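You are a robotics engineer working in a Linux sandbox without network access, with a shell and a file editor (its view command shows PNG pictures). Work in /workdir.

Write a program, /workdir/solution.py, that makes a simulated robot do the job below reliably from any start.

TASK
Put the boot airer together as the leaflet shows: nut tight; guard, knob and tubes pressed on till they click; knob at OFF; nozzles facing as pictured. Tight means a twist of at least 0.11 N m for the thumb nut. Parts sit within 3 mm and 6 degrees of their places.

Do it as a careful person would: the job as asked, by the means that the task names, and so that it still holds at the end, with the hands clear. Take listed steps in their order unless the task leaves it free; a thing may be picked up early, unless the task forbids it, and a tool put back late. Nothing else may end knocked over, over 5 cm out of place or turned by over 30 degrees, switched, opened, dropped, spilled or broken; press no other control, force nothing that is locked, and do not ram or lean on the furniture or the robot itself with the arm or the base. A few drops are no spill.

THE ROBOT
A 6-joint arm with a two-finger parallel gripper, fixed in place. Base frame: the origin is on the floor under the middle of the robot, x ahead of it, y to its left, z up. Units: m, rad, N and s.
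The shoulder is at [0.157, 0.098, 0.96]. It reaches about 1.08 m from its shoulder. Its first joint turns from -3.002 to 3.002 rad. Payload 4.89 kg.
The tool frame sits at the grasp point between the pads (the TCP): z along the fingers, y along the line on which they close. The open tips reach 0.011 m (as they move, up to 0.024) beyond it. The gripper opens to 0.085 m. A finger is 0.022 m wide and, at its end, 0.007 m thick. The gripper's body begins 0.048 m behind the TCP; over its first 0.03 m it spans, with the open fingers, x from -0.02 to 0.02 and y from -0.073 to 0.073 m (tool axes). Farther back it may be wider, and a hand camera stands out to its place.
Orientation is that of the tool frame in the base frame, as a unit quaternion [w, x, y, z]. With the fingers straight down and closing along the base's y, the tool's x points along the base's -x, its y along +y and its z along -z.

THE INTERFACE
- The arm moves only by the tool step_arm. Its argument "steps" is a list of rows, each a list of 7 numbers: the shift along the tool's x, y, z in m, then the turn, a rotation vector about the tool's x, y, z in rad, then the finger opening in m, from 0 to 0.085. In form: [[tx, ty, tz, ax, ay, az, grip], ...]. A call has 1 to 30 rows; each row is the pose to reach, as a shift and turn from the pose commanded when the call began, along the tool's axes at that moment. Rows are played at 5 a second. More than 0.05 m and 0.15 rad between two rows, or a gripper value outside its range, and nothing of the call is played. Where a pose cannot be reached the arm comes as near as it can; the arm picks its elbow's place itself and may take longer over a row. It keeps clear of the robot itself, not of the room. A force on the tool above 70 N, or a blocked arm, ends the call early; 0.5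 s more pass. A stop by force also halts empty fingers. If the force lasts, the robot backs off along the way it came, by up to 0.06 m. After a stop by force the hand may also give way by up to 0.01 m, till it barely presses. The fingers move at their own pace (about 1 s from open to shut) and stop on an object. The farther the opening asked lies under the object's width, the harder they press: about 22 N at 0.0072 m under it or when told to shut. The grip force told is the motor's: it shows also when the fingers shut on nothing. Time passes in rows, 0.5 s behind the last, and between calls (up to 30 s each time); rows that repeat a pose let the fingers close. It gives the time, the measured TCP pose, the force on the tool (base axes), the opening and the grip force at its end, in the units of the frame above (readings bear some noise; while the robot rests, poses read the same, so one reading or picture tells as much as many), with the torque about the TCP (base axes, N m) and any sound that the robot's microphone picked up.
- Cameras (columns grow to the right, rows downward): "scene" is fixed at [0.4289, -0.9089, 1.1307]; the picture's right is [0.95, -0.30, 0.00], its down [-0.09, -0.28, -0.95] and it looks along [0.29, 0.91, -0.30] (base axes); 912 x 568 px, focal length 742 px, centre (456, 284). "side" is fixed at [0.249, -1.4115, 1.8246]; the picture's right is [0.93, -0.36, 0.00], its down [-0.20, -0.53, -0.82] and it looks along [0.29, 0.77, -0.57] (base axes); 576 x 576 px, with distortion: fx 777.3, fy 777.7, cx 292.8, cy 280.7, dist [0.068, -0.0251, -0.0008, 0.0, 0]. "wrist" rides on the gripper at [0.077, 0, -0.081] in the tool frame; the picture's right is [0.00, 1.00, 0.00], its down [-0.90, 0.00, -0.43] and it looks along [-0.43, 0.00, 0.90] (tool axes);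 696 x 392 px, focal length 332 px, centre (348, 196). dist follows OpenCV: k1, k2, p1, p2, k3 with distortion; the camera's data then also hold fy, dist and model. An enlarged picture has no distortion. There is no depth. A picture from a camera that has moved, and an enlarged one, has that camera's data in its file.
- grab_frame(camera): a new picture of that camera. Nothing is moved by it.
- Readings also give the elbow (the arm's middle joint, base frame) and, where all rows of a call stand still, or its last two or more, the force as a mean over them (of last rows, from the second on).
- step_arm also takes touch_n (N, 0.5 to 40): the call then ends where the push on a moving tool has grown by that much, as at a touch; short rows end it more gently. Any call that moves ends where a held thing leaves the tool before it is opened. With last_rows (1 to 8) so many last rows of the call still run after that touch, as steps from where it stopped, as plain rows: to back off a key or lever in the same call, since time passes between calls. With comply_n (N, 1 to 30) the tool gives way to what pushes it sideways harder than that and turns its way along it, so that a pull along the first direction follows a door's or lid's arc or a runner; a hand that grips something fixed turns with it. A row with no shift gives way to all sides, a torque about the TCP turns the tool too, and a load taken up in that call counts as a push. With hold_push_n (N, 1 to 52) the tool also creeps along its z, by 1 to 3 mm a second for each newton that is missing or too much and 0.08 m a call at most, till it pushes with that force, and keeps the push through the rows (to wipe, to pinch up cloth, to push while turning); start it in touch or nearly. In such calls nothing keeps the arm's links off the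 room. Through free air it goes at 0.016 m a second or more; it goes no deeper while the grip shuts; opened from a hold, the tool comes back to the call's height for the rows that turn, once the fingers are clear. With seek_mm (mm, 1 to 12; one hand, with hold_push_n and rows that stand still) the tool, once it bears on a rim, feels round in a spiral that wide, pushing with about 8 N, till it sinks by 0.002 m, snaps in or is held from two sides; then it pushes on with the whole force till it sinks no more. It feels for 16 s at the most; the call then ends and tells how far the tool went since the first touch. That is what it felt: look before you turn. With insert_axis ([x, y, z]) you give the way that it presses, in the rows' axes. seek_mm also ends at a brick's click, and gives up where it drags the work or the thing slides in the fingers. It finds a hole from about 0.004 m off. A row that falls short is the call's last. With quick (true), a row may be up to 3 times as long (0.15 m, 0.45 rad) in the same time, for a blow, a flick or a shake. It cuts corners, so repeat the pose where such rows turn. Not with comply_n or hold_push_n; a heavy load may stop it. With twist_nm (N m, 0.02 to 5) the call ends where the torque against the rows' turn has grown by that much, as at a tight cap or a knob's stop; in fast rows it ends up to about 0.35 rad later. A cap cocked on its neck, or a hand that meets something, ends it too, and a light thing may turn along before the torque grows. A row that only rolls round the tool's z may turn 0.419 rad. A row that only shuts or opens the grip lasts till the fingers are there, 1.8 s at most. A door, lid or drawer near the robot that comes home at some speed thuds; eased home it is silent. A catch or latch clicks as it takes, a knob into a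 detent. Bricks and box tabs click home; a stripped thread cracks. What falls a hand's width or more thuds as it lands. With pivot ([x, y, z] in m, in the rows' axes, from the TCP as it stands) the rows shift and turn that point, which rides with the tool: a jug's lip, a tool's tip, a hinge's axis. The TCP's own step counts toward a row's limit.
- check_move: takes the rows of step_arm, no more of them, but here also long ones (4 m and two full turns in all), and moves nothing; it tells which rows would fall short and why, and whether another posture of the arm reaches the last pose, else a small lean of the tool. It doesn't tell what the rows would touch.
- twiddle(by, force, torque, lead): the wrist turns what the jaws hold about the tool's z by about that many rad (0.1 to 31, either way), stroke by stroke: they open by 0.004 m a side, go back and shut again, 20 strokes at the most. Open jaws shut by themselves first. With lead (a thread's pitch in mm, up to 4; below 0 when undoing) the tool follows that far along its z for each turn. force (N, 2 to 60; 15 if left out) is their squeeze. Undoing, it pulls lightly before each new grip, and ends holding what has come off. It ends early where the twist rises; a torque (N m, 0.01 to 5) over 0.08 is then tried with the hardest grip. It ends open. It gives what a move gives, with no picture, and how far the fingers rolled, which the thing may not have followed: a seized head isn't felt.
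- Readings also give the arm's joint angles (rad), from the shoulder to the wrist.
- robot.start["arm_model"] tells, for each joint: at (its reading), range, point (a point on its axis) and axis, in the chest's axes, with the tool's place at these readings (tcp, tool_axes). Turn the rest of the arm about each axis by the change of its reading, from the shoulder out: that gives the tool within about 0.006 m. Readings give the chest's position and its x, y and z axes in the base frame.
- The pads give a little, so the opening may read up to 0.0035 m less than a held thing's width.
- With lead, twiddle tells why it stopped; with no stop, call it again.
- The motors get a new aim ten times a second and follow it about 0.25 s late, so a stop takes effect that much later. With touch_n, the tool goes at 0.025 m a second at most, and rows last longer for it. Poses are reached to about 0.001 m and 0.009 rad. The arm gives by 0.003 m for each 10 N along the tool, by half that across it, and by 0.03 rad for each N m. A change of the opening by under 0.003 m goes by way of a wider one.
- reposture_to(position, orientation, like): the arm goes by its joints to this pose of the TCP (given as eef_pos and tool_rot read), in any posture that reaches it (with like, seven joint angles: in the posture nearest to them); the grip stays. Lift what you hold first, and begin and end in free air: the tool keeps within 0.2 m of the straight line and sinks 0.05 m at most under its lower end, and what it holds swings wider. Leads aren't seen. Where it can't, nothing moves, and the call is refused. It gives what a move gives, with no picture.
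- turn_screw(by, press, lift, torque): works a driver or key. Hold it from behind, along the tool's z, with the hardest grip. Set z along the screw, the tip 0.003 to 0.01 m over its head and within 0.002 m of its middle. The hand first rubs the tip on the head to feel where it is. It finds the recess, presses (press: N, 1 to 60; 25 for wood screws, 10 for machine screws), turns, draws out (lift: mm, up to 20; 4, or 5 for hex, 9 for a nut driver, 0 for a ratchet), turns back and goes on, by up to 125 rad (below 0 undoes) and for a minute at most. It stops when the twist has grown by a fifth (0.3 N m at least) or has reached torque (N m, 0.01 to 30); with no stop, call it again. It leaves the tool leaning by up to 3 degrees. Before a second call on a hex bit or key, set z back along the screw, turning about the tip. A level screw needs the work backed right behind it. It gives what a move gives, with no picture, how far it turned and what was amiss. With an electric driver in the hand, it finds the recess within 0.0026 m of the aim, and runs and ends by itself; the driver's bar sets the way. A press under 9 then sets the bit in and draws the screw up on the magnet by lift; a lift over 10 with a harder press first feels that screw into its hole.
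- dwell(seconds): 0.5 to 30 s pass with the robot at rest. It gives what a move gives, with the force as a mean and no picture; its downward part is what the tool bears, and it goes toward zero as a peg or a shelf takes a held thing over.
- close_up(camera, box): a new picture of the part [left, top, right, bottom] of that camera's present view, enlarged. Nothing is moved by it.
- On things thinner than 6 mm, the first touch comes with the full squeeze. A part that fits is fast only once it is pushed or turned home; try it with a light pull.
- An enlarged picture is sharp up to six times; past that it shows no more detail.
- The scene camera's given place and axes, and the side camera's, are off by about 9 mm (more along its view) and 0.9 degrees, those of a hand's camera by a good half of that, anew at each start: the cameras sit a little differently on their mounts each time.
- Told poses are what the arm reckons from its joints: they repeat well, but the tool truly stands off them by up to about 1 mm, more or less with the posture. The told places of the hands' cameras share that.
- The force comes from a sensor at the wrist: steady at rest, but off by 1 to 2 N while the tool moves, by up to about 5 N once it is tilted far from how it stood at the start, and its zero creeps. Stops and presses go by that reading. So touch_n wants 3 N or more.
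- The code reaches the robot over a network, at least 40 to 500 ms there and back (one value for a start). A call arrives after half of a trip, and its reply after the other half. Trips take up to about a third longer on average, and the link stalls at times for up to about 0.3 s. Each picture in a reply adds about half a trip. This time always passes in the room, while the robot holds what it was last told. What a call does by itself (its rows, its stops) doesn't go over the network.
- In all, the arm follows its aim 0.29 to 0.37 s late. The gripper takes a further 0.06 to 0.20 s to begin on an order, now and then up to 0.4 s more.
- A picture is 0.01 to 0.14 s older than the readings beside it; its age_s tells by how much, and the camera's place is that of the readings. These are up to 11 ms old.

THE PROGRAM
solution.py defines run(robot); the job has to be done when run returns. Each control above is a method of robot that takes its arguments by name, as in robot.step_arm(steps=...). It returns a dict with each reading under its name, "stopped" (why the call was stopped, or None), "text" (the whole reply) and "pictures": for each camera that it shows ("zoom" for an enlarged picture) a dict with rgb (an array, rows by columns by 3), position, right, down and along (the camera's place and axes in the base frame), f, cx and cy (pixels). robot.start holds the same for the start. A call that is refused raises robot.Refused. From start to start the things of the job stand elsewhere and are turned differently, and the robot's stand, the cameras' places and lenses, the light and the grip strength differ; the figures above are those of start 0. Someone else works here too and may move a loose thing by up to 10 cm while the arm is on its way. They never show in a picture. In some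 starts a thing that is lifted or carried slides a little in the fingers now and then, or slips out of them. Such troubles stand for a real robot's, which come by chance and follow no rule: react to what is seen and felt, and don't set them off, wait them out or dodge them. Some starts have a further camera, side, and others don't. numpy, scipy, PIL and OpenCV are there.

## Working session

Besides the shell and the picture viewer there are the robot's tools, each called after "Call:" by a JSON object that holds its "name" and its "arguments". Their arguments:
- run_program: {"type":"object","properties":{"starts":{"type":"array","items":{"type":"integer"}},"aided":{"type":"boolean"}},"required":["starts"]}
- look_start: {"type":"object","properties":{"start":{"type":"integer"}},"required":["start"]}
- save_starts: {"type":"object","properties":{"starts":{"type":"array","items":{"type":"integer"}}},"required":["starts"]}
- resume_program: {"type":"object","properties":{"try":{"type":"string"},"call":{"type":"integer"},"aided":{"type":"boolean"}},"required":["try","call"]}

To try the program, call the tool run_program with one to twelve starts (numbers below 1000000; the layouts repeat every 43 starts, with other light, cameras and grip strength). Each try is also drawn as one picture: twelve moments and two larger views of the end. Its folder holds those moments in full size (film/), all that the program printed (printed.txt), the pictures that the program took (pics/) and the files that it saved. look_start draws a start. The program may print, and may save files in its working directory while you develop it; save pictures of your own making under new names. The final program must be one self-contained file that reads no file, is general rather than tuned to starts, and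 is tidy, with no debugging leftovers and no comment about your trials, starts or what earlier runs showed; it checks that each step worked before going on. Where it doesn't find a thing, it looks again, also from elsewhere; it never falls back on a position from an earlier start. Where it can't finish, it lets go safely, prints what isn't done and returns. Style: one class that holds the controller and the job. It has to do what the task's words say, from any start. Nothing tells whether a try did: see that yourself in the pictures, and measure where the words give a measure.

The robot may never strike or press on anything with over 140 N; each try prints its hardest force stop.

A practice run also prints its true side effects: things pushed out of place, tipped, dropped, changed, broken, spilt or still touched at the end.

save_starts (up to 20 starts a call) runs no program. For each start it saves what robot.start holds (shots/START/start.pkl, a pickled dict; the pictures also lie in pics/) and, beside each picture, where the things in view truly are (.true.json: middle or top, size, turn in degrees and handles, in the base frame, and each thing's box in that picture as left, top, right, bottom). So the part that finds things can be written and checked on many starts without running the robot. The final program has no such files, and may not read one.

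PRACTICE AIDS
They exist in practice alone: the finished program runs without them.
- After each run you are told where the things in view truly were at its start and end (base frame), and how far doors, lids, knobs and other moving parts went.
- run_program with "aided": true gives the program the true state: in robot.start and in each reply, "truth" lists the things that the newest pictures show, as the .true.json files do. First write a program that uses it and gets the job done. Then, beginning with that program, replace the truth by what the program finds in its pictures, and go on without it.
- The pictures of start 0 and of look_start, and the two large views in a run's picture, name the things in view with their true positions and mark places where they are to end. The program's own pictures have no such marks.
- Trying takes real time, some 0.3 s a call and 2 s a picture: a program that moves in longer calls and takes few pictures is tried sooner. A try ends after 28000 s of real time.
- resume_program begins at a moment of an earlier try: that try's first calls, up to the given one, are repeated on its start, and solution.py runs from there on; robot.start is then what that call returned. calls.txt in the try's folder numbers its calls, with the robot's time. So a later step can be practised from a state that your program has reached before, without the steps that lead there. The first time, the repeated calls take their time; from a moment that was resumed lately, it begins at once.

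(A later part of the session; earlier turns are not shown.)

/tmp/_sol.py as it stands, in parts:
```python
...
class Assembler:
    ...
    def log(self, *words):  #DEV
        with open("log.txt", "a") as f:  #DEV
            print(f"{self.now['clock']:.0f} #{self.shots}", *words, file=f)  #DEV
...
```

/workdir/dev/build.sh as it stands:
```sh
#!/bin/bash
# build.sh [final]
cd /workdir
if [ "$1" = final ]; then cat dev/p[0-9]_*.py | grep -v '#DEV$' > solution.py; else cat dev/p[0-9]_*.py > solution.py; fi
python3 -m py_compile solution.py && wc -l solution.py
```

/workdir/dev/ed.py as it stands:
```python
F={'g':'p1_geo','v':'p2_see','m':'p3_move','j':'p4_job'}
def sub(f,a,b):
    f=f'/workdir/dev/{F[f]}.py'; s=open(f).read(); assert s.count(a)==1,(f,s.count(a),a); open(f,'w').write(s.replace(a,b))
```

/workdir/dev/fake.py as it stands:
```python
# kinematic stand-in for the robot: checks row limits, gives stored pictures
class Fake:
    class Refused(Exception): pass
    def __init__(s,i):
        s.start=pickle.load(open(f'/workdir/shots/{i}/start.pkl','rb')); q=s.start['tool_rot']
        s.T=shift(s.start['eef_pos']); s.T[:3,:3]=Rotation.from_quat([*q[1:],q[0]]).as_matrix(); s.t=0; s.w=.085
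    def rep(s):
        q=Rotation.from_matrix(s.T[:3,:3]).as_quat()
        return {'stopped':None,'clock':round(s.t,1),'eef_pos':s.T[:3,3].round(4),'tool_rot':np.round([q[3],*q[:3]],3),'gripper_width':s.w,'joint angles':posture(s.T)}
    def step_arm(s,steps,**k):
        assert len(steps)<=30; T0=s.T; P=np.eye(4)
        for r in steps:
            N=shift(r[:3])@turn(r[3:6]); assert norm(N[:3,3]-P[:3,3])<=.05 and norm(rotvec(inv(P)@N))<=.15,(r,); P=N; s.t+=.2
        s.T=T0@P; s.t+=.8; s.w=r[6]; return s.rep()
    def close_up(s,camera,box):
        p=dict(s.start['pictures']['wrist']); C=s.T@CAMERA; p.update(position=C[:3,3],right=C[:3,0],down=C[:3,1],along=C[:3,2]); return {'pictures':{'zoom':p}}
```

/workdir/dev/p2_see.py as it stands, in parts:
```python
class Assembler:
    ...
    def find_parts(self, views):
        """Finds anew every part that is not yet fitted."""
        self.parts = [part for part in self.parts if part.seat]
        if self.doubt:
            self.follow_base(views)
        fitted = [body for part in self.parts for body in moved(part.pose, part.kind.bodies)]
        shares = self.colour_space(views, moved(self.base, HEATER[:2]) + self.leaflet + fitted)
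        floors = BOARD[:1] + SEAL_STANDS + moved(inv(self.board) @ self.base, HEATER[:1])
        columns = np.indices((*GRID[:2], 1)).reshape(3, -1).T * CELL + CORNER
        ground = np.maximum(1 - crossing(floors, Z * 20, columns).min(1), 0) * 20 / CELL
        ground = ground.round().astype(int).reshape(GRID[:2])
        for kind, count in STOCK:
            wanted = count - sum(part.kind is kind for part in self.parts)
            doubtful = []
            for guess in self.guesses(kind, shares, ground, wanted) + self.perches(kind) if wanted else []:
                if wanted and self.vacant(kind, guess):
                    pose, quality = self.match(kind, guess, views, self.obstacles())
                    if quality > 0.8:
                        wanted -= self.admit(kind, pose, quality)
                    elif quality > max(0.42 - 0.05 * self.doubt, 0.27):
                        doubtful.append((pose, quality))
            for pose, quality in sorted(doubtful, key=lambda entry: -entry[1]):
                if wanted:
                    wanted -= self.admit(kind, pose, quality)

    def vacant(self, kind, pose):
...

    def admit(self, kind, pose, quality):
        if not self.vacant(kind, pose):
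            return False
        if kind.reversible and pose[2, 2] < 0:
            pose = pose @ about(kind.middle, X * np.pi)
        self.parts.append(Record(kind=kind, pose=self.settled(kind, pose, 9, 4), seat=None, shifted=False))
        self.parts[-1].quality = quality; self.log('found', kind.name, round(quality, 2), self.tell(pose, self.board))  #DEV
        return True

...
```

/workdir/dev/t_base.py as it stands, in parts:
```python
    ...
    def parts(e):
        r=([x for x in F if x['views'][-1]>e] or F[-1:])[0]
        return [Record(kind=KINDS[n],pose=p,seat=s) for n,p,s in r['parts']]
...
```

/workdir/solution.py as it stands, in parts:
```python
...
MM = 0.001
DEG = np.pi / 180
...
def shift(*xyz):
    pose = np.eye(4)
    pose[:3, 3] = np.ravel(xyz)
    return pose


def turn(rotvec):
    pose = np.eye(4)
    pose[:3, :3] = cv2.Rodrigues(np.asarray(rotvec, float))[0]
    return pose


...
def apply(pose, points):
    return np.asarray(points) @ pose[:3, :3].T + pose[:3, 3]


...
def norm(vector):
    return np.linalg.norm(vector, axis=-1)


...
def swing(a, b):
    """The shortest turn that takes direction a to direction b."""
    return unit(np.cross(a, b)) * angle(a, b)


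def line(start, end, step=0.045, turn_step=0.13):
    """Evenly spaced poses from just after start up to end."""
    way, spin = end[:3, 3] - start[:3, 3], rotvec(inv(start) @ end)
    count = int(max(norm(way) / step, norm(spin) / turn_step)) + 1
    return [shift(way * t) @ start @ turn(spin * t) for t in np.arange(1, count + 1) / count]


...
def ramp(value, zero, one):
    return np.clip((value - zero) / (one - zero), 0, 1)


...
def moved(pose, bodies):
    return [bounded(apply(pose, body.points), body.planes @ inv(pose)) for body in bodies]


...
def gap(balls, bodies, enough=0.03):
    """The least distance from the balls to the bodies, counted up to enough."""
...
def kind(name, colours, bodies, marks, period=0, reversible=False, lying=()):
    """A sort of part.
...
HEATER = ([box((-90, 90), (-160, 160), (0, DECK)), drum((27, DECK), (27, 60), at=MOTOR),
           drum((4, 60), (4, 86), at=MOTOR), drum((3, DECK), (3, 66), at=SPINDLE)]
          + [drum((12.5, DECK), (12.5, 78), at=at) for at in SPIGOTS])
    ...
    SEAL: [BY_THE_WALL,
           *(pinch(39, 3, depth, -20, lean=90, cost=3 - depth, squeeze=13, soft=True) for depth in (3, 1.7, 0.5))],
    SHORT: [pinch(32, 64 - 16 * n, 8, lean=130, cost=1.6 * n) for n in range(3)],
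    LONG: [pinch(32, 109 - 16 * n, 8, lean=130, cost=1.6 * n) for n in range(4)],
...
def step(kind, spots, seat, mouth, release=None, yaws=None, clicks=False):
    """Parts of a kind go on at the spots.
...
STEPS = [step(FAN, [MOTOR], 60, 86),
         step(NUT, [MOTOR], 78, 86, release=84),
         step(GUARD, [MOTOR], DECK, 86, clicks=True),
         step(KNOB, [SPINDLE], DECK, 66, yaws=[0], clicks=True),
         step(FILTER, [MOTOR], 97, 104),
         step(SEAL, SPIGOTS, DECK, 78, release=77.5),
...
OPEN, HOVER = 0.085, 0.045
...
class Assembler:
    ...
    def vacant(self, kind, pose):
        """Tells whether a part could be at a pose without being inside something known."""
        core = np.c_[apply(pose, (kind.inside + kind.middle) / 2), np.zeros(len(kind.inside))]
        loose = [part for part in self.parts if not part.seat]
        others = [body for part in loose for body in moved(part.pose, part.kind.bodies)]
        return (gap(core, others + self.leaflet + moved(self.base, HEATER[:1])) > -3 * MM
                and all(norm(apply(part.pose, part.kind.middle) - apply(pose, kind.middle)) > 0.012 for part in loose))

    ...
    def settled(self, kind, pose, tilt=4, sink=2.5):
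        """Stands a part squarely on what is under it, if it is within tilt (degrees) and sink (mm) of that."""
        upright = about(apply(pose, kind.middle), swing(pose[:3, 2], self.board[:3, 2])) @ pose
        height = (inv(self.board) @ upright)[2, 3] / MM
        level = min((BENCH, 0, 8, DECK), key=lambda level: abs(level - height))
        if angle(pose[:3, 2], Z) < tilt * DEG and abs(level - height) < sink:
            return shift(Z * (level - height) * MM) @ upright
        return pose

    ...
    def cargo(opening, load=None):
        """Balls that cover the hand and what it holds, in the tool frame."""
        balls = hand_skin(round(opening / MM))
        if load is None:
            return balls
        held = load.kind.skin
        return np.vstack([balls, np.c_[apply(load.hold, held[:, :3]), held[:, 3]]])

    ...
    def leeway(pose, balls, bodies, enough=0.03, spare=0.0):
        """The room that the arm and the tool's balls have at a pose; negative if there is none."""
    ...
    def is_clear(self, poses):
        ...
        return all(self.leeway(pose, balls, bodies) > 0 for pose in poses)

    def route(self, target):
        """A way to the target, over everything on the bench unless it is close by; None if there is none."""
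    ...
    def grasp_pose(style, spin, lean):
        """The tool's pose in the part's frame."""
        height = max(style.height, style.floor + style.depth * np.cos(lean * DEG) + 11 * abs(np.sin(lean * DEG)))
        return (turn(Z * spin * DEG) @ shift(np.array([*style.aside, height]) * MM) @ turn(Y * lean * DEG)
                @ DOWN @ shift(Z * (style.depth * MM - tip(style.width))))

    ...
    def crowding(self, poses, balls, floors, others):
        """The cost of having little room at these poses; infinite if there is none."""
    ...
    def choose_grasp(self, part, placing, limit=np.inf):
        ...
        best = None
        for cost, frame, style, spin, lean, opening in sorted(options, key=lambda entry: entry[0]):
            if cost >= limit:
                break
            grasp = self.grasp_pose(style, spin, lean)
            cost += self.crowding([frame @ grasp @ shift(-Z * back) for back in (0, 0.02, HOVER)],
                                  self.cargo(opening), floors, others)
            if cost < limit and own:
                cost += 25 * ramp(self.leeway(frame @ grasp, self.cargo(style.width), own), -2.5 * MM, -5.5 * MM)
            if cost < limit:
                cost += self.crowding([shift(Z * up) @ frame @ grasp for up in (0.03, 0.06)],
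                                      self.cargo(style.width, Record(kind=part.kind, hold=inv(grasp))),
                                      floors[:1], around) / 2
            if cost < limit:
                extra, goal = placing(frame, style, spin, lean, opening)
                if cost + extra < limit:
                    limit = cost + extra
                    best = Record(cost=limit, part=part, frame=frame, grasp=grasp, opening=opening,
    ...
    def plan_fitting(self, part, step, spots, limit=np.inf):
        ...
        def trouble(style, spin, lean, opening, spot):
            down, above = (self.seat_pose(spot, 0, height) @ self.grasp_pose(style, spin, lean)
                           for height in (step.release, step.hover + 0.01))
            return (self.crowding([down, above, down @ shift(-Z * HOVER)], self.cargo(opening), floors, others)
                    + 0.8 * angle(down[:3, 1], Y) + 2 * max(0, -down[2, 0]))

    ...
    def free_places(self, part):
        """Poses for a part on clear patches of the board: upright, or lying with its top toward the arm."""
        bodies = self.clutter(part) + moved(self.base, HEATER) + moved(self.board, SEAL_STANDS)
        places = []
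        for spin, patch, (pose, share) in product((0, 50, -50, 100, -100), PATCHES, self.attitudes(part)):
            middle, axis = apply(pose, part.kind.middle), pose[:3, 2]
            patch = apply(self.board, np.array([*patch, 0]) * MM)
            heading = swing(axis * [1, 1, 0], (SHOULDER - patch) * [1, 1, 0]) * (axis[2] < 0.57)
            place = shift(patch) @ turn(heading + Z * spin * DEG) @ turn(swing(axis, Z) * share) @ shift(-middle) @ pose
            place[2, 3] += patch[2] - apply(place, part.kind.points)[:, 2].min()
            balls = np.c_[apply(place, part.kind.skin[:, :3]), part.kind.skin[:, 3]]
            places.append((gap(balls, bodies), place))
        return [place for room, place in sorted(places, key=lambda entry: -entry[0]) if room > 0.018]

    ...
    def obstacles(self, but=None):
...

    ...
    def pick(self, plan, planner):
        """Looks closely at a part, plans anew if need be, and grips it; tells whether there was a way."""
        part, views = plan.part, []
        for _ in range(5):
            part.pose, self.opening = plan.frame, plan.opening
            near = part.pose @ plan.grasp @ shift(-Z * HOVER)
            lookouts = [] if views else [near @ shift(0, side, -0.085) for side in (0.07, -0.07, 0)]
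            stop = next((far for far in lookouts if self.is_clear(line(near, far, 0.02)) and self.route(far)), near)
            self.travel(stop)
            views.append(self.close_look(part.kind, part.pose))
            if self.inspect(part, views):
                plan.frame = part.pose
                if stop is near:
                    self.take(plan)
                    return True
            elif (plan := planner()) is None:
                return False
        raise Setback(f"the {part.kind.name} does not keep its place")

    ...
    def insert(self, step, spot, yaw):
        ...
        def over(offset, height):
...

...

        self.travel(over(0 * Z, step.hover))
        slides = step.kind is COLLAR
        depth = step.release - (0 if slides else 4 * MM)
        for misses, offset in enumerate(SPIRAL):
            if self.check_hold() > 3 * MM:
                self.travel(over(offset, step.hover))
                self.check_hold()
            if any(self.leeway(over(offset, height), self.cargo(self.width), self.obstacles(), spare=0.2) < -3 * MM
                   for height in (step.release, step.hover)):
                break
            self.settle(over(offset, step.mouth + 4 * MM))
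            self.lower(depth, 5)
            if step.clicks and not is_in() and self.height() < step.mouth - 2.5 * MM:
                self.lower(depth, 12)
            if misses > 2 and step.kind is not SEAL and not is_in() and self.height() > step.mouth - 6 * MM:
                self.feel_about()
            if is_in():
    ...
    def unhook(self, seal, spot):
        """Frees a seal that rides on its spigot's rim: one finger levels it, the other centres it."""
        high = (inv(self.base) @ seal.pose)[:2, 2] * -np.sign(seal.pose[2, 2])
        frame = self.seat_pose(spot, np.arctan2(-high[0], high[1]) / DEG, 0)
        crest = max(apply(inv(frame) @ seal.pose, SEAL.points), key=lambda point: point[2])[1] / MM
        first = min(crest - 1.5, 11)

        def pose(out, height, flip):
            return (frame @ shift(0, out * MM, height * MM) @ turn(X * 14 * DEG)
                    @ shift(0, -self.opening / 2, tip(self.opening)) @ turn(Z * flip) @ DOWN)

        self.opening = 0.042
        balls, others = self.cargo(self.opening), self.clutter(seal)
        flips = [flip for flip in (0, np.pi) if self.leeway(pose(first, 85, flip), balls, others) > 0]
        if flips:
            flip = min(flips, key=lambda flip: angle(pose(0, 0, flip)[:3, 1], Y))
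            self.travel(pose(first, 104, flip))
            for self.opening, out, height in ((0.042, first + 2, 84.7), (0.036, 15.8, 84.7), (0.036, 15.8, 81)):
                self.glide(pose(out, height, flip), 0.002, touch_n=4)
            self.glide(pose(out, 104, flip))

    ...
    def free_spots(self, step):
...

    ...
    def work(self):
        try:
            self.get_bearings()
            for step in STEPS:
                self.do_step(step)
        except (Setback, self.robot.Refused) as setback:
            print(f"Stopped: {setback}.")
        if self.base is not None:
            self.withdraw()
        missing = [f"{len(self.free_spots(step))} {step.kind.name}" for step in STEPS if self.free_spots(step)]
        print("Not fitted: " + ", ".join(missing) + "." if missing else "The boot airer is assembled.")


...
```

```bash
cd /workdir; export OMP_NUM_THREADS=1; python3 - <<'E'
exec(open('/workdir/dev/ed.py').read())
sub('g','''squeeze=13, soft=True) for depth in (3, 1.7, 0.5))],''','''squeeze=13, soft=True)
             for depth in (3, 1.7, 0.5))],''')
sub('v','''        return (gap(core, others + self.leaflet + moved(self.base, HEATER[:1])) > -3 * MM
                and all(norm(apply(part.pose, part.kind.middle) - apply(pose, kind.middle)) > 0.012 for part in loose))''','''        middles = [apply(part.pose, part.kind.middle) for part in loose]
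        return (gap(core, others + self.leaflet + moved(self.base, HEATER[:1])) > -3 * MM
                and all(norm(middle - apply(pose, kind.middle)) > 0.012 for middle in middles))''')
sub('v','''"""Stands a part squarely on what is under it, if it is within tilt (degrees) and sink (mm) of that."""''','''"""Stands a part squarely on what is under it, if within tilt (degrees) and sink (mm) of that."""''')
sub('m','''        height = max(style.height, style.floor + style.depth * np.cos(lean * DEG) + 11 * abs(np.sin(lean * DEG)))
''','''        drop = style.depth * np.cos(lean * DEG) + 11 * abs(np.sin(lean * DEG))
        height = max(style.height, style.floor + drop)
''')
sub('m','''                cost += 25 * ramp(self.leeway(frame @ grasp, self.cargo(style.width), own), -2.5 * MM, -5.5 * MM)
''','''                overlap = -self.leeway(frame @ grasp, self.cargo(style.width), own)
                cost += 25 * ramp(overlap, 2.5 * MM, 5.5 * MM)
''')
sub('m','''            return (self.crowding([down, above, down @ shift(-Z * HOVER)], self.cargo(opening), floors, others)
''','''            poses = [down, above, down @ shift(-Z * HOVER)]
            return (self.crowding(poses, self.cargo(opening), floors, others)
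''')
sub('m','''            place = shift(patch) @ turn(heading + Z * spin * DEG) @ turn(swing(axis, Z) * share) @ shift(-middle) @ pose
''','''            levelled = turn(swing(axis, Z) * share) @ shift(-middle) @ pose
            place = shift(patch) @ turn(heading + Z * spin * DEG) @ levelled
''')
sub('j','''            stop = next((far for far in lookouts if self.is_clear(line(near, far, 0.02)) and self.route(far)), near)
''','''            stop = next((far for far in lookouts
                         if self.is_clear(line(near, far, 0.02)) and self.route(far)), near)
''')
sub('j','''            if any(self.leeway(over(offset, height), self.cargo(self.width), self.obstacles(), spare=0.2) < -3 * MM
                   for height in (step.release, step.hover)):''','''            if min(self.leeway(over(offset, height), self.cargo(self.width), self.obstacles(), spare=0.2)
                   for height in (step.release, step.hover)) < -3 * MM:''')
sub('j','''            for self.opening, out, height in ((0.042, first + 2, 84.7), (0.036, 15.8, 84.7), (0.036, 15.8, 81)):
''','''            for opening, out, height in ((42, first + 2, 84.7), (36, 15.8, 84.7), (36, 15.8, 81)):
                self.opening = opening * MM
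''')
sub('j','''        missing = [f"{len(self.free_spots(step))} {step.kind.name}" for step in STEPS if self.free_spots(step)]''','''        missing = [f"{len(spots)} {step.kind.name}" for step in STEPS if (spots := self.free_spots(step))]''')
E
bash dev/build.sh final; awk 'length>110{print length": "FNR": "$0}' solution.py; python3 - <<'E'
import ast,re
s=open('/workdir/solution.py').read(); t=ast.parse(s)
names=set()
for n in ast.walk(t):
    if isinstance(n,(ast.FunctionDef,ast.ClassDef)): names.add(n.name)
for n in t.body:
    if isinstance(n,ast.Assign):
        for x in ast.walk(n.targets[0]):
            if isinstance(x,ast.Name): names.add(x.id)
print([n for n in names if len(re.findall(r'\b'+n+r'\b',s))<2])
for f in ast.walk(t):
    if isinstance(f,ast.FunctionDef):
        st={x.id for x in ast.walk(f) if isinstance(x,ast.Name) and isinstance(x.ctx,ast.Store)}|{a.arg for a in f.args.args}
        ld={x.id for x in ast.walk(f) if isinstance(x,ast.Name) and isinstance(x.ctx,ast.Load)}
        if st-ld-{'_'}: print(f.name,st-ld-{'_'})
E
bash dev/build.sh; cat dev/t_job.py | head -50; (time timeout 500 python3 dev/t_job.py 0) 2>&1 | tail -20
```

```text
1647 solution.py
['run']
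admit {'quality'}
1682 solution.py
# dry run of the job logic on stored worlds with a kinematic robot and perfect vision
exec(open('/workdir/dev/off.py').read()); exec(open('/workdir/dev/fake.py').read())
class F(Fake):
    def rep(s):
        r=super().rep(); r.update(heard='snap',text='',grip_force=0,contact_force=0,ft_torque=0)
        if s.held: r['gripper_width']=s.w+.008
        return r
    held=False
    def step_arm(s,steps,**k):
        if not any(steps[0][:6]) and len(steps)==2 and steps[0][6]!=s.w: s.held=steps[0][6]<s.w
        return super().step_arm(steps,**k)
    def twiddle(s,**k): r=s.rep(); r['stopped']='torque asked'; r['text']='tight'; return r
def dry(W,s=0):
    a=Assembler(F(s)); out=[]
    def log(*w):
        if w[0]=='SETBACK' or (w[0]=='plan' and (w[2]>5 or w[4]=='aside')): out.append(' '.join(map(str,w[1:])))
    a.clings=lambda p:False; a.log=log; a.keep=lambda *x:None; a.refit=lambda part,start,*x:(start,1.0)
    def gb():
        a.base,L,P=W; a.board=a.base; a.leaflet=[solid(p) for p in L] if isinstance(L,list) else moved(L,LEAFLET_STAND)
        a.parts=[Record(kind=KINDS[n],pose=a.settled(KINDS[n],p,9,4),seat=None,shifted=False) for n,p in P]
    a.get_bearings=gb; a.find_parts=lambda v:None; t=time.time()
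    with contextlib.redirect_stdout(io.StringIO()) as o: a.work()
    return f'{time.time()-t:.0f}s sim {a.robot.t:.0f}',out,o.getvalue()[-60:].strip()
if __name__=='__main__':
    os.chdir('/tmp')
    for s in STARTS[int(sys.argv[1])::2]: print(s,*dry(pickle.load(open(f'/tmp/w{s}.pkl','rb')),s),flush=True)
0 20s sim 521 ['long tube 8.7 (0, 0.0, 80, 46) ((50, 62), 225)', 'long tube 8.7 (0, 0.0, 80, 46) ((50, 62), 225)', 'mitten nozzle 5.5 (1, 270.0, -10, 64) ((-20, -128), 90)', 'mitten nozzle 5.5 (1, 270.0, -10, 64) ((-20, -128), 90)', 'boot nozzle 13.8 (2, 90.0, 110, 75) aside', 'boot nozzle 13.8 (2, 90.0, 110, 75) aside', 'boot nozzle 12.2 (2, 90.0, 40, 75) ((50, 62), 0)', 'boot nozzle 12.2 (2, 90.0, 40, 75) ((50, 62), 0)'] The boot airer is assembled.
2 18s sim 510 ['mitten nozzle 11.7 (1, 270.0, -90, 64) aside', 'mitten nozzle 11.7 (1, 270.0, -90, 64) aside', 'mitten nozzle 13.5 (1, 270.0, -70, 64) ((-20, 128), 90)', 'mitten nozzle 13.5 (1, 270.0, -70, 64) ((-20, 128), 90)'] The boot airer is assembled.
4 17s sim 488 ['long tube 7.4 (0, 0.0, 60, 46) ((50, 62), 300)', 'long tube 7.4 (0, 0.0, 60, 46) ((50, 62), 300)'] The boot airer is assembled.
7 15s sim 475 ['short tube 12.8 (2, 0.0, 70, 46) ((-20, -128), 240)', 'short tube 12.8 (2, 0.0, 70, 46) ((-20, -128), 240)'] The boot airer is assembled.
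13 15s sim 484 [] The boot airer is assembled.
18 16s sim 526 ['long tube 7.0 (0, 0.0, 60, 46) ((50, -62), 300)', 'long tube 7.0 (0, 0.0, 60, 46) ((50, -62), 300)', 'mitten nozzle 13.1 (1, 270.0, -100, 64) aside', 'mitten nozzle 13.1 (1, 270.0, -100, 64) aside', 'mitten nozzle 13.7 (1, 270.0, -70, 64) ((-20, 128), 90)', 'mitten nozzle 13.7 (1, 270.0, -70, 64) ((-20, 128), 90)', 'boot nozzle 12.2 (3, -90.0, 60, 75) ((50, -62), 0)', 'boot nozzle 12.2 (3, -90.0, 60, 75) ((50, -62), 0)'] The boot airer is assembled.

real	1m42.930s
user	1m40.518s
sys	0m0.191s
```

```bash
cd /workdir; export OMP_NUM_THREADS=1; python3 - <<'E'
exec(open('/workdir/dev/ed.py').read())
sub('v','''                        wanted -= self.admit(kind, pose, quality)
                    elif''','''                        self.q = quality  #DEV
                        wanted -= self.admit(kind, pose)
                    elif''')
sub('v','''doubtful.append((pose, quality))
            for pose, quality in sorted(doubtful, key=lambda entry: -entry[1]):
                if wanted:
                    wanted -= self.admit(kind, pose, quality)''','''doubtful.append((pose, quality))
            for pose, _ in sorted(doubtful, key=lambda entry: -entry[1]):
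                if wanted:
                    self.q = _  #DEV
                    wanted -= self.admit(kind, pose)''')
sub('v','def admit(self, kind, pose, quality):','def admit(self, kind, pose):')
sub('v',"self.parts[-1].quality = quality; self.log('found', kind.name, round(quality, 2)","self.parts[-1].quality = self.q; self.log('found', kind.name, round(self.q, 2)")
E
bash dev/build.sh; mkdir -p dev/v7; cp dev/p[1-4]_*.py dev/v7/; ls dev/hook.py; df -h /workdir | tail -1
```

```text
1684 solution.py
/dev/vda        252G  6.5G   75G   8% /
ls: cannot access 'dev/hook.py': No such file or directory
```

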